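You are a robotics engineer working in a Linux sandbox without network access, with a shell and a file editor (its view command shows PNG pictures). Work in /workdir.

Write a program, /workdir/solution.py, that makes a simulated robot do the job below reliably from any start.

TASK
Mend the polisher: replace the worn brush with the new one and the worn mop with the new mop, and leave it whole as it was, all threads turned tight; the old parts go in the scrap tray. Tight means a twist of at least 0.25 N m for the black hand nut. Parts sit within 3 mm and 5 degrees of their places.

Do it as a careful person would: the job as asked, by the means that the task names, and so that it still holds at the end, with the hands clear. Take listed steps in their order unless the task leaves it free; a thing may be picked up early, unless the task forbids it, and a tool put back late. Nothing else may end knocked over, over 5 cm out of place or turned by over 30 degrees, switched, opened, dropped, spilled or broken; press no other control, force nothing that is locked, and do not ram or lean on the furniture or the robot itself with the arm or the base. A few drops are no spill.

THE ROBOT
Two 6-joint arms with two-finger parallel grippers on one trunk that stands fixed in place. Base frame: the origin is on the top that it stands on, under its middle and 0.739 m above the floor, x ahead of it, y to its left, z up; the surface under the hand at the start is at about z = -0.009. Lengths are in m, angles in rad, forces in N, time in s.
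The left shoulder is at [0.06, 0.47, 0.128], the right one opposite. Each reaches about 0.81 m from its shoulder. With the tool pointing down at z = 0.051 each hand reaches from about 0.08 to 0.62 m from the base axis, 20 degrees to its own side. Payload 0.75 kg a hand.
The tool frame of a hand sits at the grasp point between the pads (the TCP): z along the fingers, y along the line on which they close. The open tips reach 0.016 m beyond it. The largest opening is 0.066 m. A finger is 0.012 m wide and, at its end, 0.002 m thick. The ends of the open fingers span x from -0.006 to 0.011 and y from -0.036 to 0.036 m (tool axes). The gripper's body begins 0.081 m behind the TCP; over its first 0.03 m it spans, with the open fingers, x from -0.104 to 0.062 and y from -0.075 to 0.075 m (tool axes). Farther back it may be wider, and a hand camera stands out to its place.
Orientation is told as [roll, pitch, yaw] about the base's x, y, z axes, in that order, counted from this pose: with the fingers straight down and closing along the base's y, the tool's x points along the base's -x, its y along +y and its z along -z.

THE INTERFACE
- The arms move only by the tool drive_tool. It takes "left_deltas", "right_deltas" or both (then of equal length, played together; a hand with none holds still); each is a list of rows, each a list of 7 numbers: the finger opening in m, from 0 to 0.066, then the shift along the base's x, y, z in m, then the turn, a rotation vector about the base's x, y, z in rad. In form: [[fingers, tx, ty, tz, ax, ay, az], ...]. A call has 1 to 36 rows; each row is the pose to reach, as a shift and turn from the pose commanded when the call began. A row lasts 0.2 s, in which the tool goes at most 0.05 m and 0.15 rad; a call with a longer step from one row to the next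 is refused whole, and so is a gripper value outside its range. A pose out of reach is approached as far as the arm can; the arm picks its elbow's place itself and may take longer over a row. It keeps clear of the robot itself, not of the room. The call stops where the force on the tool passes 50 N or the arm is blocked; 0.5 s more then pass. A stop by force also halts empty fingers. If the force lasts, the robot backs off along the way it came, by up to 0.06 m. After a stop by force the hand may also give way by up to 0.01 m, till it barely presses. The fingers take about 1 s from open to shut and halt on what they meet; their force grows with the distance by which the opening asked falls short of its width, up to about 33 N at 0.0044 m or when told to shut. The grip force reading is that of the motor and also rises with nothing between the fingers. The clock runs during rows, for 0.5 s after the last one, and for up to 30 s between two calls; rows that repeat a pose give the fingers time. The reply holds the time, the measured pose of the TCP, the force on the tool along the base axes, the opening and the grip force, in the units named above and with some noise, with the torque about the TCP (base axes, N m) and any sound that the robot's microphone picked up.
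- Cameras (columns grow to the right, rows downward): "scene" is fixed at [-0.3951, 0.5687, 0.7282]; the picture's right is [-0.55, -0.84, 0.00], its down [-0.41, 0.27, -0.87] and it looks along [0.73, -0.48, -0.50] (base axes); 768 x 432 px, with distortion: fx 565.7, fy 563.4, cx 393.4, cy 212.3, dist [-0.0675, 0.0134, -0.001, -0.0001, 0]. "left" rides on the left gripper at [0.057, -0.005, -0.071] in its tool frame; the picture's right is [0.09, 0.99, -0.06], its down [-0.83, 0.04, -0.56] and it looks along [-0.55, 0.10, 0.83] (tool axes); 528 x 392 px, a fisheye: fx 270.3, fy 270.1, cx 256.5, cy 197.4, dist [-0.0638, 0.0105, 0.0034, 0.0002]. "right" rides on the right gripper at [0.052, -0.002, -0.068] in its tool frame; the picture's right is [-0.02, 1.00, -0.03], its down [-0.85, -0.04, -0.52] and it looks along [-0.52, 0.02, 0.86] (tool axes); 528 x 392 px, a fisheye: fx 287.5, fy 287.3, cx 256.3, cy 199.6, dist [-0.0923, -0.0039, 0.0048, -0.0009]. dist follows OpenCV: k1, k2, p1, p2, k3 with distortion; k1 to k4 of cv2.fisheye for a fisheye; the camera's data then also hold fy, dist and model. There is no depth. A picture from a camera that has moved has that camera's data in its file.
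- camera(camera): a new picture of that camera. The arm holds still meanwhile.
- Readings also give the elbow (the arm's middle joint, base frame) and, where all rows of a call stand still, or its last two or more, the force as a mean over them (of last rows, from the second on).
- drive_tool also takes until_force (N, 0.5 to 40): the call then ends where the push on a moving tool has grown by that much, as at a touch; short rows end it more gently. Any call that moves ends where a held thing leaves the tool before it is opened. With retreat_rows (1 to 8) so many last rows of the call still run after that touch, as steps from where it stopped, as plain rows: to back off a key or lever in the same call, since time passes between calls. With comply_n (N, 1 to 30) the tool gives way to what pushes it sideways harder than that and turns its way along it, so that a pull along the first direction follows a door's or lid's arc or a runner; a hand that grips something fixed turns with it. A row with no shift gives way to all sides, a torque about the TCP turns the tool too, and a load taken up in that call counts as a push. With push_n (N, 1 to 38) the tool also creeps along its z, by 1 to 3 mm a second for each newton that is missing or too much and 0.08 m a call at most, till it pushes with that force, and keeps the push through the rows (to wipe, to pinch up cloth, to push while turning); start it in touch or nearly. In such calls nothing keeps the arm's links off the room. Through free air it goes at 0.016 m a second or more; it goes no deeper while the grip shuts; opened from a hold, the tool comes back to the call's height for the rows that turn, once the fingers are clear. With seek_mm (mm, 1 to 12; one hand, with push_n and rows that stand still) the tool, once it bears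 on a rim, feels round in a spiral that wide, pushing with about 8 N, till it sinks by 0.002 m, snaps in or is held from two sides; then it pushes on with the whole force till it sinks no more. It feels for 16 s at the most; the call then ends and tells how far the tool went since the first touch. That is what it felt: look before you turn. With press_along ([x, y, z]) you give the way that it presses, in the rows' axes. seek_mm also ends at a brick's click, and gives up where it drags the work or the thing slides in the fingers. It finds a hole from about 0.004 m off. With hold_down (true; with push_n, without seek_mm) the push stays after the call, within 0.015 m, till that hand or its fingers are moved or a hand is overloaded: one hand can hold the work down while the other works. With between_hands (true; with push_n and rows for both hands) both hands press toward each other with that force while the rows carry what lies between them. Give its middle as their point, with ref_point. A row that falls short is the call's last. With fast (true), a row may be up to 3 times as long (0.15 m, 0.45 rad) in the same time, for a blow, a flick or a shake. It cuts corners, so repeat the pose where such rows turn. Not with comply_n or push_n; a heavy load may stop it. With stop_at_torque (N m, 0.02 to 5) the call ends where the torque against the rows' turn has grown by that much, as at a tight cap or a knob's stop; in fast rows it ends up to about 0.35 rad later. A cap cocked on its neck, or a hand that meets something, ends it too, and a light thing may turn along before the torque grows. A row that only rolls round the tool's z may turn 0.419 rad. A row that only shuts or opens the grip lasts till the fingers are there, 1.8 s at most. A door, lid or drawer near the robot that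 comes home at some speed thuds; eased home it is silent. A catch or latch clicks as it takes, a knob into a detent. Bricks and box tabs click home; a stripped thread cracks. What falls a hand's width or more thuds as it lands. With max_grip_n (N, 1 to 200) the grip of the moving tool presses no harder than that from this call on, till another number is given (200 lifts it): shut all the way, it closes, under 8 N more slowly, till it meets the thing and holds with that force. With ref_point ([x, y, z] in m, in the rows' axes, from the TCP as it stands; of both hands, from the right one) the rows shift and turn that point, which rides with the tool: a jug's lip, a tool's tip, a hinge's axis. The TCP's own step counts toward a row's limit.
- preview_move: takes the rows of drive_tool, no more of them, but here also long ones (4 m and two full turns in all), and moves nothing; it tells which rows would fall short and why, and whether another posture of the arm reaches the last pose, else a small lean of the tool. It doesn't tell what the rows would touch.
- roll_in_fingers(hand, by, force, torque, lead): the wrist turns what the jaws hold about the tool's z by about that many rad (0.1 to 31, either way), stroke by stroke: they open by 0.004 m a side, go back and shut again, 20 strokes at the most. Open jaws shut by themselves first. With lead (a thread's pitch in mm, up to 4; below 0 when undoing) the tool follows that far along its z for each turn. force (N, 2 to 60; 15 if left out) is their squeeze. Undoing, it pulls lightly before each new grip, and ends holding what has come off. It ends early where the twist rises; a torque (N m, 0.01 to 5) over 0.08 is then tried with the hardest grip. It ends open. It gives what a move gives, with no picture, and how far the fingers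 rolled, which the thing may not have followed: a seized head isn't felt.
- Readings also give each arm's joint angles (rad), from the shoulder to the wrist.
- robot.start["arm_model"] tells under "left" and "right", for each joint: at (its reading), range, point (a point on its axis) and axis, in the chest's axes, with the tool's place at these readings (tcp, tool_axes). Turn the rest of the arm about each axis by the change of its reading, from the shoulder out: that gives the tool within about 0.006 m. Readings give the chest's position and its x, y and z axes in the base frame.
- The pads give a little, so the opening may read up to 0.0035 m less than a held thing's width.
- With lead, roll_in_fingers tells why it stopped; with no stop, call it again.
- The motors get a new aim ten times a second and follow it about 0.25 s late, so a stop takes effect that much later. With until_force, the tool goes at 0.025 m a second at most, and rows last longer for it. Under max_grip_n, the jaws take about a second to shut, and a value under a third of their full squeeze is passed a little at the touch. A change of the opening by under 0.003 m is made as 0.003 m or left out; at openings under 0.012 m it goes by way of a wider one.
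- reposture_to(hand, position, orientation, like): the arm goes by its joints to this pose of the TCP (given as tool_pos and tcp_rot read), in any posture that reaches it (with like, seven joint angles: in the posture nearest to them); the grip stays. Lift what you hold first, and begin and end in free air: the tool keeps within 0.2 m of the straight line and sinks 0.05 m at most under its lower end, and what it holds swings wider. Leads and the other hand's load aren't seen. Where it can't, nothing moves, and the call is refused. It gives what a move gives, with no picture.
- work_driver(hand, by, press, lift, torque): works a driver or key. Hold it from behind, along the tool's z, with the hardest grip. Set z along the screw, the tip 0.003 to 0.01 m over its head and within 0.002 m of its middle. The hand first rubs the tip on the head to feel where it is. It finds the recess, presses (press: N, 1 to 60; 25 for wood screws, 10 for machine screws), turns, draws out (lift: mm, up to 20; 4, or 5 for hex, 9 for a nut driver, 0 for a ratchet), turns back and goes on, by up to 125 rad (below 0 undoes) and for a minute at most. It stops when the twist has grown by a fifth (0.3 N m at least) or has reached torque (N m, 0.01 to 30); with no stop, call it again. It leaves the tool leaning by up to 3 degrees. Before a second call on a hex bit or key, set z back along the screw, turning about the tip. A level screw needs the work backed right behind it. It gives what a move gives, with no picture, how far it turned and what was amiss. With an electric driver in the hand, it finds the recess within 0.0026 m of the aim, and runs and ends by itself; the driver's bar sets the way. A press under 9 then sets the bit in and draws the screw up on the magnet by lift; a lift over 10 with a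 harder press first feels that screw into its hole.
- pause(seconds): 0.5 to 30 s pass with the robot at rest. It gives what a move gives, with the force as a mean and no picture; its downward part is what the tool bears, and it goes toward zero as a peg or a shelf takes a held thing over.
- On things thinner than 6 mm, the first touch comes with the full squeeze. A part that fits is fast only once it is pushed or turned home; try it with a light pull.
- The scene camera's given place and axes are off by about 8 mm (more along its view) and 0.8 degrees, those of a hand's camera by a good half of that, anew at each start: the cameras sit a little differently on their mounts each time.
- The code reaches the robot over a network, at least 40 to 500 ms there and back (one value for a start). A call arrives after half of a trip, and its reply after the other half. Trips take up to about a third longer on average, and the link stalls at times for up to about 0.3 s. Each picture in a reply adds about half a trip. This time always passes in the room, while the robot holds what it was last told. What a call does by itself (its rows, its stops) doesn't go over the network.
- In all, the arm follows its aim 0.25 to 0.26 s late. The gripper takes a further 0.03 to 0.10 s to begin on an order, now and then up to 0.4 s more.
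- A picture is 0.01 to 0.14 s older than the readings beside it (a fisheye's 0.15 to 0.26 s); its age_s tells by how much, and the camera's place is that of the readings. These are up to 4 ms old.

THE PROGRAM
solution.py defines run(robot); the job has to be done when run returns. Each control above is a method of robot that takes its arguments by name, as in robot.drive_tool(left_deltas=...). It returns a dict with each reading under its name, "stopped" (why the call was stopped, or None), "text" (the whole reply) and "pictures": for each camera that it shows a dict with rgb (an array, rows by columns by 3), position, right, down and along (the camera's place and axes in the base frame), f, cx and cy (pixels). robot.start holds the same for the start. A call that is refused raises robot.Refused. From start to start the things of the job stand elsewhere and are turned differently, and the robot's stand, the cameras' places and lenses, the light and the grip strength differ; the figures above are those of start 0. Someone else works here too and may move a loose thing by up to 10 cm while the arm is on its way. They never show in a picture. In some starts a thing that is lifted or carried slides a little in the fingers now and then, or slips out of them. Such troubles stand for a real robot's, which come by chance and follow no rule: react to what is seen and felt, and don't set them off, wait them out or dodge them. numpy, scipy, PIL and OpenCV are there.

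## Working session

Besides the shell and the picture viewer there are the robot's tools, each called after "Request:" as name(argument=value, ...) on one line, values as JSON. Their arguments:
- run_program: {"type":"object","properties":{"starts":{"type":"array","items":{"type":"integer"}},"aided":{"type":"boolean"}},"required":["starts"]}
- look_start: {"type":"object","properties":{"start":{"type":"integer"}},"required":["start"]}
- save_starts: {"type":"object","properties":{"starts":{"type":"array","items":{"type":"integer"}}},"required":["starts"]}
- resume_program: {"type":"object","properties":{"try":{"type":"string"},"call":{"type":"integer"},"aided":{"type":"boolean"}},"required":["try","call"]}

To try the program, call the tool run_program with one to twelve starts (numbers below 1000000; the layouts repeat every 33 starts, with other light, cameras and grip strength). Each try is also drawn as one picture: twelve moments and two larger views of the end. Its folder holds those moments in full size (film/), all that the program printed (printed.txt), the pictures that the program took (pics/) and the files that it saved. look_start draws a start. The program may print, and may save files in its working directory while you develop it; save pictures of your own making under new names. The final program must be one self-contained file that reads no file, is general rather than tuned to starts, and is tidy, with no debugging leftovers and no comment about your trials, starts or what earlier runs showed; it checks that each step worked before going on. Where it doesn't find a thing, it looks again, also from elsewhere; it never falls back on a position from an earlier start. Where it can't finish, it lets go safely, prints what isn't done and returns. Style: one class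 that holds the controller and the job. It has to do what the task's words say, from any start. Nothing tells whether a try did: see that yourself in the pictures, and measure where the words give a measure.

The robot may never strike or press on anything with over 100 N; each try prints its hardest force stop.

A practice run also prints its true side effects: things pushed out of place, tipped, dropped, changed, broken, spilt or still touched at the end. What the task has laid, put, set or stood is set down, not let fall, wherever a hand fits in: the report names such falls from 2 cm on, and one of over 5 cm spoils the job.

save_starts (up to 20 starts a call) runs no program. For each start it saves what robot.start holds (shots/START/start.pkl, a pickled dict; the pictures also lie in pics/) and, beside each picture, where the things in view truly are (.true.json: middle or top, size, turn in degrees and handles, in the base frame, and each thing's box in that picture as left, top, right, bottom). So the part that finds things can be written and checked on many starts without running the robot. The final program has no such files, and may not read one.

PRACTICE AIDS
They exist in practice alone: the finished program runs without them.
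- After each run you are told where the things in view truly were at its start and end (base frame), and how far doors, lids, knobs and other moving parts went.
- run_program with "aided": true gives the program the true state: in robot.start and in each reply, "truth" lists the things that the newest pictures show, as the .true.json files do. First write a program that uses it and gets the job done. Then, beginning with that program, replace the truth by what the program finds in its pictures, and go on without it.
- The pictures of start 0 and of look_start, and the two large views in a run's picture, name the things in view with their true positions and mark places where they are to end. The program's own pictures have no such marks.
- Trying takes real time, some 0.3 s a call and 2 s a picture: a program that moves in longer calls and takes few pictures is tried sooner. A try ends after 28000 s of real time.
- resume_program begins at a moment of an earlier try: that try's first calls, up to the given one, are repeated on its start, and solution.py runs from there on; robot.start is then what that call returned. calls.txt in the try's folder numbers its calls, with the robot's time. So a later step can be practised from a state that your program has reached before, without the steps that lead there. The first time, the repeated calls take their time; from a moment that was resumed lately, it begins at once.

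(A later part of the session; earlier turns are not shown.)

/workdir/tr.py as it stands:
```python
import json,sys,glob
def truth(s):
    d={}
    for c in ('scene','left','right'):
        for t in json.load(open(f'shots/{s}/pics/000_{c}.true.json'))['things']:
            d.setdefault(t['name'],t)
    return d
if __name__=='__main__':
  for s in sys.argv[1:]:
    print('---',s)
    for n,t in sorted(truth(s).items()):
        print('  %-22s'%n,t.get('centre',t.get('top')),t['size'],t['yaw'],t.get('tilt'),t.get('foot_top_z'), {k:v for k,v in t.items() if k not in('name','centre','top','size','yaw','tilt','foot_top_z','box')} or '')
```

```bash
cd /workdir; python3 -c "
from tr import truth
import pickle
for s in range(33):
    t=truth(s); d=pickle.load(open(f'shots/{s}/start.pkl','rb'))
    g=lambda n,k='centre': t[n][k] if n in t else None
    print(s,'nut',g('black hand nut'),g('black hand nut','foot_top_z'),'fl',g('steel flange','foot_top_z'),'wm',g('worn mop','foot_top_z'),'wb',g('worn brush','foot_top_z'),'bb',g('black disc brush','foot_top_z'),'pol',g('shoe polisher','foot_top_z'))
for s in range(33):
    t=truth(s); d=pickle.load(open(f'shots/{s}/start.pkl','rb'))
    g=lambda n,k='centre': t[n][k] if n in t else None
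    print(s,'nb',g('new brush'),g('new brush','tilt'),g('new brush','size'),'nm',g('new mop'),g('new mop','tilt'),'tray',g('scrap tray'),g('scrap tray','yaw'),'leaf',g('polisher leaflet'),'L',d['left_tool_pos'],'R',d['right_tool_pos'], d['pictures']['scene']['position'])
print(set(n for s in range(33) for n in truth(s)))
"
python3 -c "
from PIL import Image
a=Image.open('shots/0/pics/000_scene.png')
W=Image.new('RGB',(1600,1000))
W.paste(a.crop((360,190,500,380)).resize((700,950),Image.LANCZOS),(0,0))
b=Image.open('shots/2/pics/000_scene.png')
W.paste(b.crop((110,120,335,370)).resize((900,1000),Image.LANCZOS),(700,0))
W.save('m1.png')
"
```

```text
0 nut [0.338, 0.01, 0.206] [0.196, 0.216] fl [0.184, 0.196] wm [0.153, 0.184] wb [0.119, 0.153] bb [0.084, 0.119] pol [0.0, 0.211]
1 nut [0.375, -0.036, 0.196] [0.187, 0.205] fl [0.176, 0.187] wm [0.147, 0.176] wb [0.115, 0.147] bb [0.083, 0.115] pol None
2 nut [0.353, -0.103, 0.19] [0.182, 0.199] fl [0.168, 0.179] wm [0.139, 0.168] wb [0.108, 0.14] bb [0.076, 0.108] pol [0.0, 0.192]
3 nut [0.374, -0.118, 0.197] [0.188, 0.206] fl [0.176, 0.188] wm [0.147, 0.176] wb [0.114, 0.147] bb [0.081, 0.114] pol [0.002, 0.202]
4 nut [0.361, -0.009, 0.196] [0.187, 0.205] fl [0.174, 0.185] wm [0.145, 0.174] wb [0.113, 0.145] bb [0.081, 0.113] pol [0.004, 0.199]
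5 nut [0.379, -0.05, 0.195] [0.186, 0.203] fl [0.174, 0.186] wm [0.146, 0.174] wb [0.114, 0.146] bb [0.082, 0.114] pol [0.005, 0.199]
6 nut [0.317, -0.058, 0.195] [0.186, 0.205] fl [0.174, 0.186] wm [0.145, 0.174] wb [0.112, 0.145] bb [0.079, 0.112] pol [0.0, 0.2]
7 nut [0.377, -0.035, 0.197] [0.188, 0.206] fl [0.174, 0.185] wm [0.145, 0.174] wb [0.113, 0.145] bb [0.08, 0.113] pol None
8 nut [0.336, -0.003, 0.19] [0.181, 0.199] fl [0.17, 0.181] wm [0.141, 0.17] wb [0.11, 0.142] bb [0.078, 0.11] pol [0.002, 0.195]
9 nut [0.363, -0.042, 0.213] [0.203, 0.223] fl [0.191, 0.203] wm [0.161, 0.191] wb [0.126, 0.161] bb [0.091, 0.126] pol [0.008, 0.218]
10 nut [0.358, -0.058, 0.196] [0.187, 0.205] fl [0.176, 0.188] wm [0.148, 0.176] wb [0.116, 0.148] bb [0.083, 0.116] pol [0.006, 0.201]
11 nut [0.348, -0.065, 0.197] [0.188, 0.206] fl [0.176, 0.187] wm [0.147, 0.176] wb [0.116, 0.148] bb [0.084, 0.116] pol [0.008, 0.201]
12 nut [0.382, -0.038, 0.21] [0.2, 0.219] fl [0.186, 0.198] wm [0.156, 0.186] wb [0.122, 0.156] bb [0.088, 0.122] pol None
13 nut [0.357, -0.046, 0.204] [0.195, 0.214] fl [0.183, 0.195] wm [0.154, 0.183] wb [0.12, 0.154] bb [0.087, 0.12] pol [0.006, 0.209]
14 nut [0.356, -0.103, 0.194] [0.185, 0.203] fl [0.172, 0.183] wm [0.143, 0.172] wb [0.112, 0.144] bb [0.08, 0.112] pol [0.003, 0.197]
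15 nut [0.335, 0.007, 0.203] [0.193, 0.212] fl [0.182, 0.193] wm [0.153, 0.182] wb [0.12, 0.153] bb [0.087, 0.12] pol [0.008, 0.207]
16 nut [0.319, -0.024, 0.193] [0.184, 0.202] fl [0.171, 0.183] wm [0.142, 0.171] wb [0.11, 0.142] bb [0.077, 0.11] pol None
17 nut [0.339, 0.018, 0.212] [0.203, 0.222] fl [0.19, 0.203] wm [0.16, 0.19] wb [0.125, 0.16] bb [0.09, 0.125] pol [0.006, 0.217]
18 nut [0.345, -0.021, 0.197] [0.188, 0.206] fl [0.176, 0.187] wm [0.147, 0.176] wb [0.116, 0.148] bb [0.085, 0.116] pol [0.009, 0.2]
19 nut [0.374, -0.039, 0.198] [0.188, 0.207] fl [0.176, 0.188] wm [0.148, 0.176] wb [0.115, 0.148] bb [0.083, 0.115] pol None
20 nut [0.342, -0.009, 0.197] [0.188, 0.206] fl [0.176, 0.188] wm [0.147, 0.176] wb [0.114, 0.147] bb [0.081, 0.114] pol [0.002, 0.202]
21 nut [0.326, -0.015, 0.201] [0.191, 0.21] fl [0.179, 0.191] wm [0.149, 0.18] wb [0.115, 0.15] bb [0.081, 0.116] pol None
22 nut [0.337, -0.038, 0.204] [0.195, 0.214] fl [0.183, 0.195] wm [0.153, 0.183] wb [0.118, 0.153] bb [0.084, 0.118] pol [0.002, 0.21]
23 nut [0.345, 0.011, 0.193] [0.184, 0.202] fl [0.173, 0.184] wm [0.144, 0.173] wb [0.111, 0.144] bb [0.078, 0.111] pol [0.0, 0.198]
24 nut [0.355, -0.037, 0.206] [0.197, 0.216] fl [0.185, 0.197] wm [0.155, 0.185] wb [0.122, 0.155] bb [0.088, 0.122] pol None
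25 nut [0.339, -0.034, 0.2] [0.19, 0.209] fl [0.177, 0.189] wm [0.148, 0.177] wb [0.115, 0.148] bb [0.081, 0.115] pol [0.002, 0.203]
26 nut [0.338, -0.068, 0.201] [0.191, 0.21] fl [0.177, 0.189] wm [0.148, 0.177] wb [0.115, 0.148] bb [0.082, 0.115] pol [0.002, 0.203]
27 nut [0.303, -0.014, 0.214] [0.204, 0.223] fl [0.192, 0.204] wm [0.161, 0.192] wb [0.126, 0.161] bb [0.091, 0.126] pol [0.007, 0.219]
28 nut [0.305, -0.037, 0.191] [0.182, 0.2] fl [0.171, 0.182] wm [0.142, 0.171] wb [0.111, 0.143] bb [0.079, 0.111] pol [0.003, 0.195]
29 nut [0.348, 0.009, 0.188] [0.179, 0.197] fl [0.168, 0.179] wm [0.139, 0.168] wb [0.108, 0.14] bb [0.076, 0.108] pol [0.0, 0.192]
30 nut [0.332, -0.008, 0.191] [0.182, 0.2] fl [0.17, 0.181] wm [0.141, 0.17] wb [0.11, 0.142] bb [0.078, 0.11] pol [0.001, 0.195]
31 nut [0.309, -0.035, 0.197] [0.188, 0.206] fl [0.175, 0.186] wm [0.146, 0.175] wb [0.113, 0.146] bb [0.081, 0.113] pol [0.002, 0.2]
32 nut [0.344, -0.013, 0.214] [0.205, 0.224] fl [0.19, 0.202] wm [0.16, 0.19] wb [0.125, 0.16] bb [0.091, 0.125] pol None
0 nb [0.255, 0.159, 0.018] 0 [0.098, 0.098, 0.035] nm [0.221, 0.411, 0.01] 9 tray [0.364, -0.294, 0.015] 99.0 leaf [0.559, 0.319, 0.124] L [0.292, 0.2004, 0.367] R [0.3009, -0.4703, 0.3248] [-0.3951  0.5687  0.7282]
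1 nb [0.292, 0.317, 0.022] 0 [0.09, 0.09, 0.032] nm [0.218, 0.175, 0.015] 10 tray [0.338, -0.331, 0.021] 86.0 leaf None L [0.3002, 0.4701, 0.3245] R [0.3005, -0.4699, 0.3244] [-0.2853  1.1766  1.4355]
2 nb [0.358, 0.103, 0.016] 0 [0.09, 0.09, 0.032] nm [0.233, 0.201, 0.01] 12 tray [0.312, -0.375, 0.013] 94.0 leaf None L [0.301, 0.4698, 0.3445] R [0.2746, -0.2229, 0.349] [0.1029 0.6617 0.9564]
3 nb [0.29, 0.093, 0.019] 0 [0.093, 0.093, 0.033] nm [0.461, 0.296, 0.016] 1 tray [0.349, -0.405, 0.016] -99.0 leaf None L [0.3007, 0.4698, 0.3552] R [0.2744, -0.223, 0.3584] [0.0251 0.5277 1.0825]
4 nb [0.324, 0.136, 0.02] 0 [0.09, 0.09, 0.032] nm [0.285, 0.419, 0.009] 0 tray [0.32, -0.308, 0.018] 82.0 leaf None L [0.2627, 0.1207, 0.3537] R [0.2635, -0.1185, 0.3538] [0.0452 0.9273 0.5098]
5 nb [0.356, 0.173, 0.021] 0 [0.09, 0.09, 0.032] nm [0.188, 0.229, 0.014] 11 tray [0.374, -0.36, 0.018] 95.0 leaf None L [0.3011, 0.4695, 0.3524] R [0.2499, -0.1458, 0.3551] [-0.011   0.5797  0.9791]
6 nb [0.27, 0.15, 0.016] 0 [0.093, 0.093, 0.033] nm [0.285, 0.412, 0.006] 0 tray [0.316, -0.313, 0.015] 89.0 leaf [0.566, 0.221, 0.124] L [0.2604, 0.1258, 0.3552] R [0.2642, -0.1159, 0.3547] [-0.2323  0.826   1.1883]
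7 nb [0.334, 0.186, 0.018] 0 [0.092, 0.092, 0.032] nm [0.276, 0.291, 0.016] 0 tray [0.367, -0.324, 0.016] 79.0 leaf None L [0.3006, 0.4706, 0.3244] R [0.3005, -0.4703, 0.3248] [-0.505   1.6653  1.4528]
8 nb [0.298, 0.193, 0.018] 0 [0.09, 0.09, 0.032] nm [0.233, 0.454, 0.007] 0 tray [0.329, -0.297, 0.015] 92.0 leaf [0.581, 0.325, 0.125] L [0.2936, 0.1982, 0.3501] R [0.3005, -0.4702, 0.3244] [-0.1105  0.5279  0.9941]
9 nb [0.237, 0.094, 0.025] 0 [0.098, 0.098, 0.035] nm [0.168, 0.251, 0.022] 1 tray [0.397, -0.34, 0.021] 114.0 leaf [0.579, 0.249, 0.132] L [0.3002, 0.4704, 0.3243] R [0.2467, -0.1494, 0.374] [-0.1519  0.05    1.5609]
10 nb [0.375, 0.124, 0.022] 0 [0.091, 0.091, 0.032] nm [0.256, 0.234, 0.02] 0 tray [0.356, -0.335, 0.02] 107.0 leaf [0.588, 0.25, 0.13] L [0.3014, 0.4698, 0.3527] R [0.2655, -0.1142, 0.3558] [-0.3128  1.2772  1.2734]
11 nb [0.328, 0.132, 0.024] 0 [0.09, 0.09, 0.032] nm [0.254, 0.355, 0.017] 10 tray [0.328, -0.381, 0.022] 86.0 leaf None L [0.3006, 0.4705, 0.3521] R [0.2627, -0.119, 0.3558] [-0.0616  0.5737  0.9827]
12 nb [0.356, 0.126, 0.023] 0 [0.096, 0.096, 0.034] nm [0.199, 0.384, 0.012] 0 tray [0.401, -0.337, 0.02] 97.0 leaf [0.579, 0.277, 0.13] L [0.3004, 0.4698, 0.324] R [0.3004, -0.4696, 0.3247] [0.0333 0.1412 1.1704]
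13 nb [0.297, 0.09, 0.023] 0 [0.095, 0.095, 0.033] nm [0.383, 0.401, 0.012] 0 tray [0.381, -0.35, 0.02] 92.0 leaf [0.599, 0.279, 0.13] L [0.301, 0.4702, 0.3615] R [0.257, -0.1309, 0.365] [-0.1222  0.0837  1.534 ]
14 nb [0.301, 0.039, 0.019] 0 [0.09, 0.09, 0.032] nm [0.282, 0.221, 0.017] 0 tray [0.319, -0.41, 0.018] 87.0 leaf None L [0.3005, 0.4706, 0.3242] R [0.2853, -0.2087, 0.3526] [-0.0409  0.5454  1.0349]
15 nb [0.196, 0.148, 0.025] 0 [0.092, 0.092, 0.033] nm [0.144, 0.274, 0.022] 1 tray [0.353, -0.309, 0.022] 97.0 leaf [0.545, 0.312, 0.133] L [0.2561, 0.1338, 0.3622] R [0.3006, -0.4695, 0.325] [-0.4195  0.4442  0.8536]
16 nb [0.247, 0.107, 0.015] 0 [0.092, 0.092, 0.033] nm [0.324, 0.426, 0.005] 0 tray [0.336, -0.324, 0.014] 95.0 leaf [0.552, 0.315, 0.123] L [0.3006, 0.4696, 0.3247] R [0.3006, -0.47, 0.3246] [-0.0186 -0.2312  1.1729]
17 nb [0.288, 0.148, 0.024] 0 [0.098, 0.098, 0.035] nm [0.201, 0.33, 0.022] 0 tray [0.351, -0.31, 0.02] 95.0 leaf None L [0.2525, 0.1414, 0.3726] R [0.3005, -0.47, 0.3243] [-0.1603 -0.1764  1.5248]
18 nb [0.253, 0.156, 0.025] 0 [0.089, 0.089, 0.032] nm [0.398, 0.336, 0.023] 0 tray [0.357, -0.333, 0.022] 97.0 leaf None L [0.2631, 0.1194, 0.3325] R [0.2656, -0.1124, 0.3318] [-7.780e-02  1.000e-04  6.541e-01]
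19 nb [0.326, 0.146, 0.021] 0 [0.091, 0.091, 0.032] nm [0.169, 0.26, 0.014] 9 tray [0.386, -0.323, 0.02] 100.0 leaf [0.594, 0.274, 0.129] L [0.3008, 0.4697, 0.3248] R [0.3004, -0.4697, 0.3242] [-0.4491  0.763   0.9881]
20 nb [0.296, 0.192, 0.018] 0 [0.093, 0.093, 0.033] nm [0.214, 0.346, 0.016] 0 tray [0.301, -0.313, 0.017] -84.0 leaf [0.594, 0.213, 0.126] L [0.2574, 0.1322, 0.3577] R [0.3005, -0.4699, 0.3248] [-0.157   0.4833  0.9362]
21 nb [0.328, 0.17, 0.016] 0 [0.096, 0.096, 0.034] nm [0.382, 0.433, 0.006] 0 tray [0.346, -0.318, 0.014] 93.0 leaf [0.576, 0.303, 0.123] L [0.3003, 0.4702, 0.3243] R [0.3004, -0.4701, 0.3246] [-0.2856  0.9682  0.9606]
22 nb [0.236, 0.143, 0.019] 0 [0.097, 0.097, 0.034] nm [0.252, 0.279, 0.017] 0 tray [0.302, -0.333, 0.016] 88.0 leaf [0.585, 0.279, 0.126] L [0.3009, 0.4702, 0.3583] R [0.2566, -0.1312, 0.3649] [-0.2196 -0.4229  1.003 ]
23 nb [0.251, 0.239, 0.016] 0 [0.092, 0.092, 0.033] nm [0.383, 0.46, 0.006] 0 tray [0.376, -0.261, 0.014] 101.0 leaf [0.593, 0.355, 0.124] L [0.2992, 0.1897, 0.3542] R [0.3004, -0.4698, 0.3245] [-0.1862  0.6919  0.8583]
24 nb [0.272, 0.183, 0.024] 0 [0.095, 0.095, 0.034] nm [0.342, 0.44, 0.013] 0 tray [0.327, -0.317, 0.021] 88.0 leaf None L [0.3005, 0.4698, 0.325] R [0.3002, -0.4702, 0.3253] [-0.0479  0.0708  1.1842]
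25 nb [0.354, 0.133, 0.018] 0 [0.094, 0.094, 0.033] nm [0.229, 0.262, 0.016] 0 tray [0.336, -0.324, 0.016] 91.0 leaf [0.578, 0.253, 0.126] L [0.3014, 0.4697, 0.3544] R [0.2618, -0.1214, 0.3587] [0.0753 0.9573 0.4564]
26 nb [0.277, 0.132, 0.018] 0 [0.094, 0.094, 0.033] nm [0.397, 0.4, 0.008] 0 tray [0.307, -0.35, 0.017] 87.0 leaf [0.594, 0.285, 0.126] L [0.3006, 0.4705, 0.3557] R [0.2534, -0.1379, 0.3588] [-0.3427  0.7154  1.231 ]
27 nb [0.242, 0.165, 0.024] 0 [0.099, 0.099, 0.035] nm [0.297, 0.4, 0.017] 9 tray [0.273, -0.309, 0.02] 88.0 leaf [0.555, 0.283, 0.131] L [0.3037, 0.1817, 0.3747] R [0.3005, -0.4699, 0.3247] [-0.1444 -0.1459  1.1729]
28 nb [0.188, 0.149, 0.019] 0 [0.089, 0.089, 0.032] nm [0.198, 0.275, 0.017] 0 tray [0.311, -0.327, 0.017] 93.0 leaf [0.538, 0.326, 0.127] L [0.2633, 0.1202, 0.3515] R [0.3006, -0.4695, 0.3249] [-0.2554  0.6139  0.908 ]
29 nb [0.262, 0.152, 0.016] 0 [0.089, 0.089, 0.032] nm [0.235, 0.305, 0.014] 0 tray [0.342, -0.273, 0.014] 95.0 leaf None L [0.2537, 0.1377, 0.3481] R [0.2698, -0.1036, 0.347] [-0.0413  0.1103  1.1617]
30 nb [0.291, 0.187, 0.017] 0 [0.09, 0.09, 0.032] nm [0.242, 0.44, 0.007] 0 tray [0.333, -0.302, 0.017] 97.0 leaf [0.569, 0.299, 0.125] L [0.3052, 0.1785, 0.3497] R [0.3005, -0.4699, 0.3248] [-0.1493 -0.4527  1.0049]
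31 nb [0.167, 0.271, 0.018] 0 [0.092, 0.092, 0.033] nm [0.273, 0.424, 0.008] 0 tray [0.324, -0.317, 0.016] -85.0 leaf [0.518, 0.33, 0.126] L [0.2978, 0.192, 0.3558] R [0.3006, -0.4698, 0.3251] [-0.1854  0.6666  0.9006]
32 nb [0.363, 0.13, 0.026] 0 [0.096, 0.096, 0.034] nm [0.435, 0.402, 0.015] 0 tray [0.293, -0.322, 0.022] 85.0 leaf [0.607, 0.272, 0.133] L [0.3003, 0.4696, 0.325] R [0.3005, -0.4699, 0.3244] [-0.1703  0.8123  1.211 ]
{'polisher work board', 'steel flange', 'black disc brush', 'worn mop', 'new brush', 'polisher leaflet', 'shoe polisher', 'new mop', 'black hand nut', 'worn brush', 'scrap', 'scrap tray'}
```

View /workdir/m1.png

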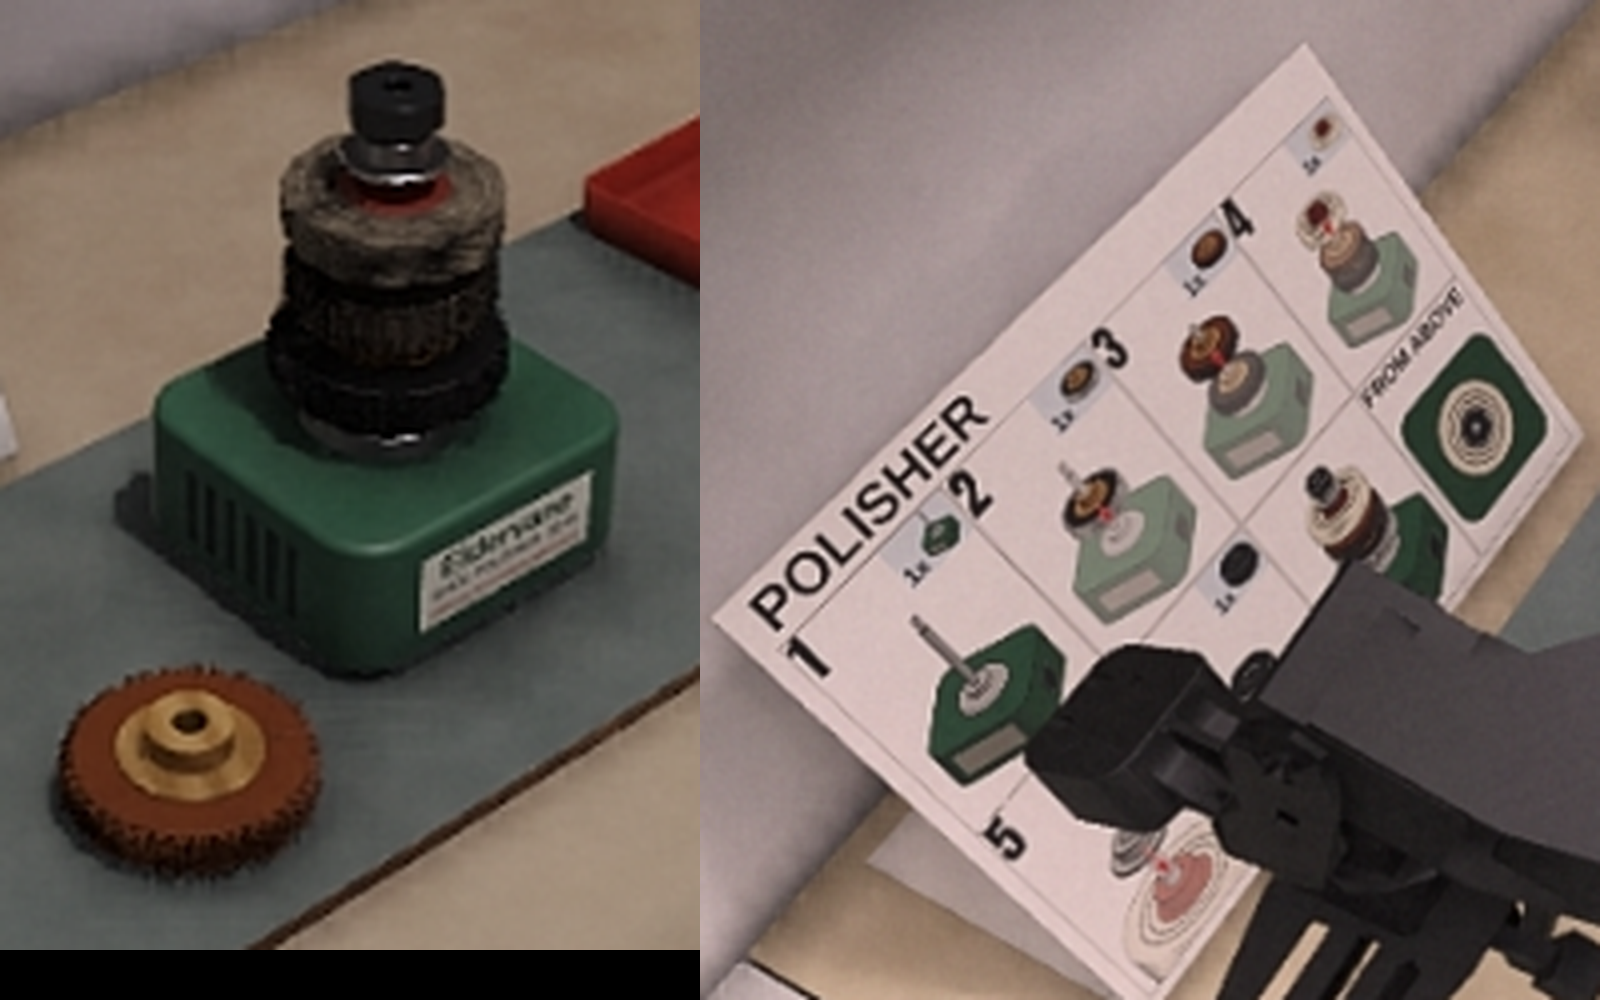

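```bash
mkdir -p /workdir/dev; cd /workdir; cat > dev/base.py <<'E'
import numpy as np, cv2, pickle
from scipy.spatial.transform import Rotation as Rot
np.set_printoptions(precision=4, suppress=True, linewidth=160)
DOWN = np.diag([-1.0, 1.0, -1.0])
def rv(v): return Rot.from_rotvec(v).as_matrix()
def rz(a): return rv([0,0,a])
def ry(a): return rv([0,a,0])
def logR(R): return Rot.from_matrix(R).as_rotvec()
SH={'left':np.array([.06,.47,.128]),'right':np.array([.06,-.47,.128])}
def lean_R(az, lean, roll=0.0):
    return rz(az)@ry(-lean)@rz(roll)@DOWN
def azim(h,p): return np.arctan2(p[1]-SH[h][1],p[0]-SH[h][0])
class Bot:
    def __init__(s, robot):
        s.r=robot; s.last=dict(robot.start); s.log=[]; s.truth={}
        s.cmd={h:s.pose(h) for h in SH}; s.gap={h:min(.066,s.last[h+'_finger_gap']) for h in SH}
        s.take(robot.start,'start')
    def take(s,rep,tag=''):
        s.last.update(rep)
        for t in (rep.get('truth') or []) if not isinstance(rep.get('truth'),dict) else rep['truth'].get('things',[]):
            s.truth[t['name']]=t
        s.log.append((tag,{k:v for k,v in rep.items()},{h:s.cmd[h] for h in SH}))
        return rep
    def pose(s,h):
        return np.array(s.last[h+'_tool_pos']), Rot.from_euler('xyz',s.last[h+'_tcp_rot']).as_matrix()@DOWN
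    def move(s,h,p=None,R=None,gap=None,step=.04,astep=.13,hold=0,tag='',**kw):
        p0,R0=s.cmd[h]
        p=p0 if p is None else np.array(p,float); R=R0 if R is None else R
        if gap is not None: s.gap[h]=gap
        d=p-p0; w=logR(R@R0.T)
        n=max(1,int(np.ceil(max(np.linalg.norm(d)/step,np.linalg.norm(w)/astep))))
        k=0
        while k<n:
            m=min(36-hold,n-k)
            rows=[[s.gap[h],*(d*i/n),*(w*i/n)] for i in range(1,m+1)]
            k+=m
            if k==n: rows+=[rows[-1]]*hold
            rows=[[float(x) for x in r] for r in rows]
            rep=s.r.drive_tool(**{h+'_deltas':rows},**kw)
            s.cmd[h]=(p0+d*k/n,rv(w*k/n)@R0)
            s.take(rep,tag)
            if rep['stopped']: print('STOP',rep['stopped']); break
        return rep
    def show(s,h,tag=''):
        p,R=s.pose(h); pc,Rc=s.cmd[h]; L=s.last
        print(tag,h,'t',L['t'],'p',p,'dp',(p-pc)*1e3,'dR',np.degrees(logR(R@Rc.T)).round(1),'F',L[h+'_wrist_force'],'T',L[h+'_ft_torque'],'gap',L[h+'_finger_gap'],L[h+'_grip_force'],'q',L[h+'_joint angles'])
    def pic(s,c,tag=''):
        return s.take(s.r.camera(camera=c),tag)['pictures'][c]
    def save(s):
        pickle.dump(s.log,open('log.pkl','wb'))
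E
cat > dev/e1.py <<'E'
def run(robot):
    import os
    print(os.getcwd(), os.path.exists('/workdir/dev/base.py'))
    print(type(robot.start.get('truth')))
    b=Bot(robot)
    try:
        N=np.array(b.truth['black hand nut']['centre'])
        h='right'; az=azim(h,N); u=np.array([np.cos(az),np.sin(az),0])
        r=b.move(h,N-u*.12+[0,0,.10],lean_R(az,0)); print(r['text']); print(list(r.keys()), list(r['pictures'])); b.show(h)
        r=robot.camera(camera=h); b.take(r); print(r['text'], list(r.keys()))
        for back,up,lean in [(.12,.0,0),(.08,.0,.3),(.04,.03,.3),(0,.04,.3),(0,.04,.5),(0.08,-.02,.8)]:
            r=b.move(h,N-u*back+[0,0,up],lean_R(az,lean)); b.show(h); b.pic(h)
        b.pic('scene')
        b.move(h,N-u*.15+[0,0,.10],lean_R(az,0))
        h='left'
        for n in ('new brush','new mop'):
            P=np.array(b.truth[n]['centre']); az=azim(h,P); u=np.array([np.cos(az),np.sin(az),0])
            for back,up,lean in [(.05,.12,0),(0,.04,0),(.05,.04,.4),(0,.12,0)]:
                r=b.move(h,P-u*back+[0,0,up],lean_R(az,lean)); b.show(h); b.pic(h)
        print(r['text'])
    finally:
        b.save()
E
cat dev/base.py dev/e1.py > solution.py
```

```text
(no output)
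```

Request:
run_program(starts=[22], aided=true)

```text
start 22: the program ran to its end; ended at 30 s after 32 calls; force stops 0; side effects: none; picture: runs/003_start22/film.png
truly, at the start (base frame, m): black disc brush middle [0.337, -0.038, 0.101], turned -99.0 degrees; new brush middle [0.236, 0.143, 0.019], turned -165.0 degrees; new mop middle [0.252, 0.279, 0.017], turned 114.0 degrees; steel flange middle [0.337, -0.038, 0.189], turned -99.0 degrees; black hand nut middle [0.337, -0.038, 0.204], turned -99.0 degrees; worn brush middle [0.337, -0.038, 0.136], turned -99.0 degrees; worn mop middle [0.337, -0.038, 0.168], turned -99.0 degrees; scrap top [0.302, -0.333, 0.006], turned 88.0 degrees; shoe polisher middle [0.337, -0.038, 0.106], turned -99.0 degrees; polisher work board middle [0.315, -0.029, -0.002], turned -92.0 degrees; scrap tray middle [0.302, -0.333, 0.016], turned 88.0 degrees; polisher leaflet middle [0.585, 0.279, 0.126], turned -94.0 degrees
truly, at the end (base frame, m): black disc brush middle [0.337, -0.038, 0.101], turned -99.0 degrees; new brush middle [0.236, 0.143, 0.019], turned -165.0 degrees; new mop middle [0.252, 0.279, 0.017], turned 114.0 degrees; steel flange middle [0.337, -0.038, 0.189], turned -99.0 degrees; black hand nut middle [0.337, -0.038, 0.204], turned -99.0 degrees; worn brush middle [0.337, -0.038, 0.136], turned -99.0 degrees; worn mop middle [0.337, -0.038, 0.168], turned -99.0 degrees; scrap top [0.302, -0.333, 0.006], turned 88.0 degrees; shoe polisher middle [0.337, -0.038, 0.106], turned -99.0 degrees; polisher leaflet middle [0.585, 0.279, 0.126], turned -94.0 degrees; polisher work board middle [0.315, -0.029, -0.002], turned -92.0 degrees; scrap tray middle [0.302, -0.333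, 0.016], turned 88.0 degrees
.021]
 right t 11.6 p [ 0.2916 -0.106   0.1815] dp [-2.2182 -0.6551 -2.5   ] dR [-0.6  1.2  0.4] F [6.1, 8.5, 0.2] T [-0.05, 0.11, -0.05] gap 0.0661 0.3 q [0.998, -0.157, 0.0, 2.103, 0.037, 0.417, -0.033]
 left t 17.1 p [0.2084 0.191  0.1406] dp [-3.903   3.9721  1.6   ] dR [-0.1  0.1  0.1] F [-1.5, 3.2, 1.2] T [0.16, 0.17, 0.05] gap 0.0661 0.1 q [1.08, -0.096, 0.0, 1.979, 0.002, 1.26, 0.003]
 left t 18.7 p [0.2302 0.1492 0.0571] dp [-5.8  6.2 -1.9] dR [0.4 0.4 0.1] F [-4.4, 7.8, 0.3] T [0.18, 0.19, 0.06] gap 0.0661 0.0 q [1.082, 0.171, 0.0, 1.95, 0.002, 1.033, 0.005]
 left t 20.6 p [0.21   0.1876 0.0561] dp [-2.303   0.5721 -2.9   ] dR [ 0.5  0.2 -0.1] F [4.4, -8.1, -1.5] T [0.16, 0.02, -0.05] gap 0.0661 0.1 q [1.084, -0.15, 0.0, 2.419, -0.007, 0.483, 0.01]
 left t 22.5 p [0.2327 0.1461 0.1374] dp [-3.3  3.1 -1.6] dR [ 0.1 -0.1 -0.1] F [-4.0, 8.3, -3.6] T [-0.24, -0.07, 0.02] gap 0.0661 0.1 q [1.082, 0.068, 0.0, 1.794, -0.002, 1.281, 0.003]
 left t 24.6 p [0.2165 0.3115 0.138 ] dp [-0.0525 -2.7629  1.    ] dR [ 0.  -0.3 -0.1] F [4.9, -5.6, 0.5] T [-0.24, -0.16, 0.03] gap 0.0661 0.0 q [0.794, -0.407, 0.0, 2.281, -0.003, 1.265, 0.012]
 left t 26.2 p [0.2498 0.2811 0.061 ] dp [-2.2  2.1  4. ] dR [-0.1 -0.3  0.2] F [-0.4, 0.0, 4.8] T [0.11, 0.17, -0.01] gap 0.0661 0.1 q [0.785, -0.126, 0.0, 2.309, -0.003, 0.955, 0.005]
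 left t 28.0 p [0.2147 0.3154 0.0573] dp [-1.8525  1.1371  0.3   ] dR [ 0.2  0.  -0.1] F [4.2, -5.5, 1.5] T [0.16, 0.09, -0.08] gap 0.0661 0.1 q [0.785, -0.538, 0.0, 2.73, -0.003, 0.553, 0.002]
 left t 29.8 p [0.2489 0.2818 0.134 ] dp [-3.1  2.8 -3. ] dR [-0.3  0.   0. ] F [-5.2, 4.9, -2.9] T [-0.14, -0.11, 0.04] gap 0.0661 0.0 q [0.78, -0.251, 0.0, 2.162, 0.003, 1.229, -0.003]
t: 29.8
left_tool_pos: [0.2489, 0.2818, 0.134]
left_tcp_rot: [-0.004, -0.003, -0.782]
left_wrist_force: [-5.2, 4.9, -2.9]
left_ft_torque: [-0.14, -0.11, 0.04]
left_finger_gap: 0.0661
left_grip_force: 0.0
left_joint angles: [0.78, -0.251, 0.0, 2.162, 0.003, 1.229, -0.003]
left_elbow: [0.0481, 0.482, 0.4329]
right_tool_pos: [0.2546, -0.1667, 0.3046]
right_tcp_rot: [0.014, 0.005, 1.003]
right_wrist_force: [-4.8, -8.8, -8.1]
right_ft_torque: [0.18, -0.17, 0.02]
right_finger_gap: 0.0661
right_grip_force: 0.1
right_joint angles: [0.991, 0.042, 0.0, 1.262, 0.014, 1.845, -0.009]
right_elbow: [0.0989, -0.41, 0.425]
left joints allow a turn about the tool's z of: [2.967, -2.967]
chest position: [-0.0001, -0.0, 0.128]
chest axes: [[1.0, 0.0, 0.0], [0.0, 1.0, 0.0], [0.0, 0.0, 1.0]]
```

```bash
cd /workdir; ls runs/003_start22 runs/003_start22/pics; head -60 runs/003_start22/printed.txt | cut -c1-250; head -8 runs/003_start22/calls.txt | cut -c1-300
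cat > dev/mont.py <<'E'
import sys,glob
from PIL import Image, ImageDraw
def mont(fs,out='m1.png',cols=3,scale=1.0):
    ims=[Image.open(f).convert('RGB') for f in fs]
    w,h=int(528*scale),int(392*scale)
    W=Image.new('RGB',(w*cols,h*((len(ims)+cols-1)//cols)))
    for i,(im,f) in enumerate(zip(ims,fs)):
        k=min(w/im.width,h/im.height); im=im.resize((int(im.width*k),int(im.height*k)),Image.LANCZOS)
        ImageDraw.Draw(im).text((3,3),'/'.join(f.split('/')[-3:]).replace('pics/',''),fill=(255,255,0))
        W.paste(im,((i%cols)*w,(i//cols)*h))
    W.save(out)
if __name__=='__main__':
    mont(sys.argv[3:],cols=int(sys.argv[1]),scale=float(sys.argv[2]))
E
python3 dev/mont.py 3 1 runs/003_start22/pics/*right.png runs/003_start22/pics/*left.png
```

```text
runs/003_start22:
calls.txt
film
film.png
log.pkl
pics
printed.txt
solution.py

runs/003_start22/pics:
000_left.json
000_left.png
000_right.json
000_right.png
000_scene.json
000_scene.png
002_right.json
002_right.png
004_right.json
004_right.png
007_right.json
007_right.png
009_right.json
009_right.png
011_right.json
011_right.png
013_right.json
013_right.png
016_right.json
016_right.png
017_scene.json
017_scene.png
020_left.json
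020_left.png
023_left.json
023_left.png
025_left.json
025_left.png
028_left.json
028_left.png
030_left.json
030_left.png
032_left.json
032_left.png
035_left.json
035_left.png
037_left.json
037_left.png
/workdir/runs/003_start22 True
<class 'list'>
t: 2.3
left_tool_pos: [0.3009, 0.4698, 0.3583]
left_tcp_rot: [-0.002, 0.014, -0.002]
left_wrist_force: [0.2, 0.2, 1.5]
left_ft_torque: [-0.06, 0.06, -0.02]
left_finger_gap: 0.0661
left_grip_force: 0.1
left_joint angles: [0.0, -0.29, 0.0, 1.429, 0.002, 2.016, -0.002]
left_elbow: [0.031, 0.47, 0.4328]
right_tool_pos: [0.2729, -0.1376, 0.3016]
right_tcp_rot: [0.014, 0.019, 1.002]
right_wrist_force: [6.6, 9.2, 7.3]
right_ft_torque: [-0.09, -0.06, -0.04]
right_finger_gap: 0.0661
right_grip_force: 0.1
right_joint angles: [0.995, 0.178, 0.0, 1.093, 0.016, 1.89, -0.003]
right_elbow: [0.1211, -0.376, 0.4129]
right joints allow a turn about the tool's z of: [2.967, -2.967]
chest position: [-0.0001, -0.0, 0.128]
chest axes: [[1.0, 0.0, 0.0], [0.0, 1.0, 0.0], [0.0, 0.0, 1.0]]
['stopped', 'text', 't', 'left_tool_pos', 'left_tcp_rot', 'left_wrist_force', 'left_ft_torque', 'left_finger_gap', 'left_grip_force', 'left_joint angles', 'left_elbow', 'right_tool_pos', 'right_tcp_rot', 'right_wrist_force', 'right_ft_torque', 'right
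 right t 2.3 p [ 0.2729 -0.1376  0.3016] dp [ 0.6727  1.4173 -2.4   ] dR [-0.5  1.3  0.1] F [6.6, 9.2, 7.3] T [-0.09, -0.06, -0.04] gap 0.0661 0.1 q [0.995, 0.178, 0.0, 1.093, 0.016, 1.89, -0.003]
taken ['stopped', 'text', 'taken', 'truth', 'pictures']
 right t 3.9 p [ 0.2704 -0.1407  0.1996] dp [-1.8273 -1.6827 -4.4   ] dR [-0.8  1.5  0.2] F [6.9, 12.1, 3.3] T [-0.23, 0.07, 0.01] gap 0.0661 0.0 q [0.995, 0.126, 0.0, 1.508, 0.016, 1.536, -0.009]
 right t 5.5 p [ 0.2921 -0.1075  0.1981] dp [-1.7182 -2.1551 -5.9   ] dR [-0.8  1.5  0.5] F [7.4, 9.7, 3.4] T [-0.13, 0.23, 0.01] gap 0.0661 0.0 q [0.993, 0.063, 0.0, 1.618, 0.019, 1.187, -0.017]
 right t 7.2 p [ 0.312  -0.0762  0.232 ] dp [-3.4091 -4.5276 -2.    ] dR [-0.3  1.1  0.4] F [-6.0, -10.6, -5.5] T [0.29, -0.1, 0.0] gap 0.0661 0.0 q [0.995, 0.176, 0.0, 1.358, 0.017, 1.321, -0.014]
 right t 8.6 p [ 0.3329 -0.0427  0.2411] dp [-4.1 -4.7 -2.9] dR [-0.3  1.1  0.4] F [-7.5, -11.3, -6.8] T [0.24, -0.09, 0.04] gap 0.0661 0.2 q [0.997, 0.33, 0.0, 1.107, 0.016, 1.421, -0.009]
 right t 10.0 p [ 0.3353 -0.038   0.2351] dp [-1.7  0.  -8.9] dR [-0.9  1.7  0.6] F [7.2, 11.9, 5.0] T [-0.16, 0.03, 0.0] gap 0.0661 0.1 q [0.995, 0.215, 0.0, 1.34, 0.026, 1.119, -0.021]
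 right t 11.6 p [ 0.2916 -0.106   0.1815] dp [-2.2182 -0.6551 -2.5   ] dR [-0.6  1.2  0.4] F [6.1, 8.5, 0.2] T [-0.05, 0.11, -0.05] gap 0.0661 0.3 q [0.998, -0.157, 0.0, 2.103, 0.037, 0.417, -0.033]
 left t 17.1 p [0.2084 0.191  0.1406] dp [-3.903   3.9721  1.6   ] dR [-0.1  0.1  0.1] F [-1.5, 3.2, 1.2] T [0.16, 0.17, 0.05] gap 0.0661 0.1 q [1.08, -0.096, 0.0, 1.979, 0.002, 1.26, 0.003]
 left t 18.7 p [0.2302 0.1492 0.0571] dp [-5.8  6.2 -1.9] dR [0.4 0.4 0.1] F [-4.4, 7.8, 0.3] T [0.18, 0.19, 0.06] gap 0.0661 0.0 q [1.082, 0.171, 0.0, 1.95, 0.002, 1.033, 0.005]
 left t 20.6 p [0.21   0.1876 0.0561] dp [-2.303   0.5721 -2.9   ] dR [ 0.5  0.2 -0.1] F [4.4, -8.1, -1.5] T [0.16, 0.02, -0.05] gap 0.0661 0.1 q [1.084, -0.15, 0.0, 2.419, -0.007, 0.483, 0.01]
 left t 22.5 p [0.2327 0.1461 0.1374] dp [-3.3  3.1 -1.6] dR [ 0.1 -0.1 -0.1] F [-4.0, 8.3, -3.6] T [-0.24, -0.07, 0.02] gap 0.0661 0.1 q [1.082, 0.068, 0.0, 1.794, -0.002, 1.281, 0.003]
 left t 24.6 p [0.2165 0.3115 0.138 ] dp [-0.0525 -2.7629  1.    ] dR [ 0.  -0.3 -0.1] F [4.9, -5.6, 0.5] T [-0.24, -0.16, 0.03] gap 0.0661 0.0 q [0.794, -0.407, 0.0, 2.281, -0.003, 1.265, 0.012]
 left t 26.2 p [0.2498 0.2811 0.061 ] dp [-2.2  2.1  4. ] dR [-0.1 -0.3  0.2] F [-0.4, 0.0, 4.8] T [0.11, 0.17, -0.01] gap 0.0661 0.1 q [0.785, -0.126, 0.0, 2.309, -0.003, 0.955, 0.005]
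 left t 28.0 p [0.2147 0.3154 0.0573] dp [-1.8525  1.1371  0.3   ] dR [ 0.2  0.  -0.1] F [4.2, -5.5, 1.5] T [0.16, 0.09, -0.08] gap 0.0661 0.1 q [0.785, -0.538, 0.0, 2.73, -0.003, 0.553, 0.002]
 left t 29.8 p [0.2489 0.2818 0.134 ] dp [-3.1  2.8 -3. ] dR [-0.3  0.   0. ] F [-5.2, 4.9, -2.9] T [-0.14, -0.11, 0.04] gap 0.0661 0.0 q [0.78, -0.251, 0.0, 2.162, 0.003, 1.229, -0.003]
t: 29.8
left_tool_pos: [0.2489, 0.2818, 0.134]
left_tcp_rot: [-0.004, -0.003, -0.782]
left_wrist_force: [-5.2, 4.9, -2.9]
left_ft_torque: [-0.14, -0.11, 0.04]
left_finger_gap: 0.0661
left_grip_force: 0.0
left_joint angles: [0.78, -0.251, 0.0, 2.162, 0.003, 1.229, -0.003]
left_elbow: [0.0481, 0.482, 0.4329]
right_tool_pos: [0.2546, -0.1667, 0.3046]
right_tcp_rot: [0.014, 0.005, 1.003]
right_wrist_force: [-4.8, -8.8, -8.1]
right_ft_torque: [0.18, -0.17, 0.02]
right_finger_gap: 0.0661
right_grip_force: 0.1
right_joint angles: [0.991, 0.042, 0.0, 1.262, 0.014, 1.845, -0.009]
right_elbow: [0.0989, -0.41, 0.425]
left joints allow a turn about the tool's z of: [2.967, -2.967]
chest position: [-0.0001, -0.0, 0.128]
chest axes: [[1.0, 0.0, 0.0], [0.0, 1.0, 0.0], [0.0, 0.0, 1.0]]
1 2.3 s drive_tool
2 2.5 s camera
3 3.9 s drive_tool
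4 4.1 s camera
5 5.5 s drive_tool
6 5.7 s camera
7 7.2 s drive_tool
8 7.4 s camera
```

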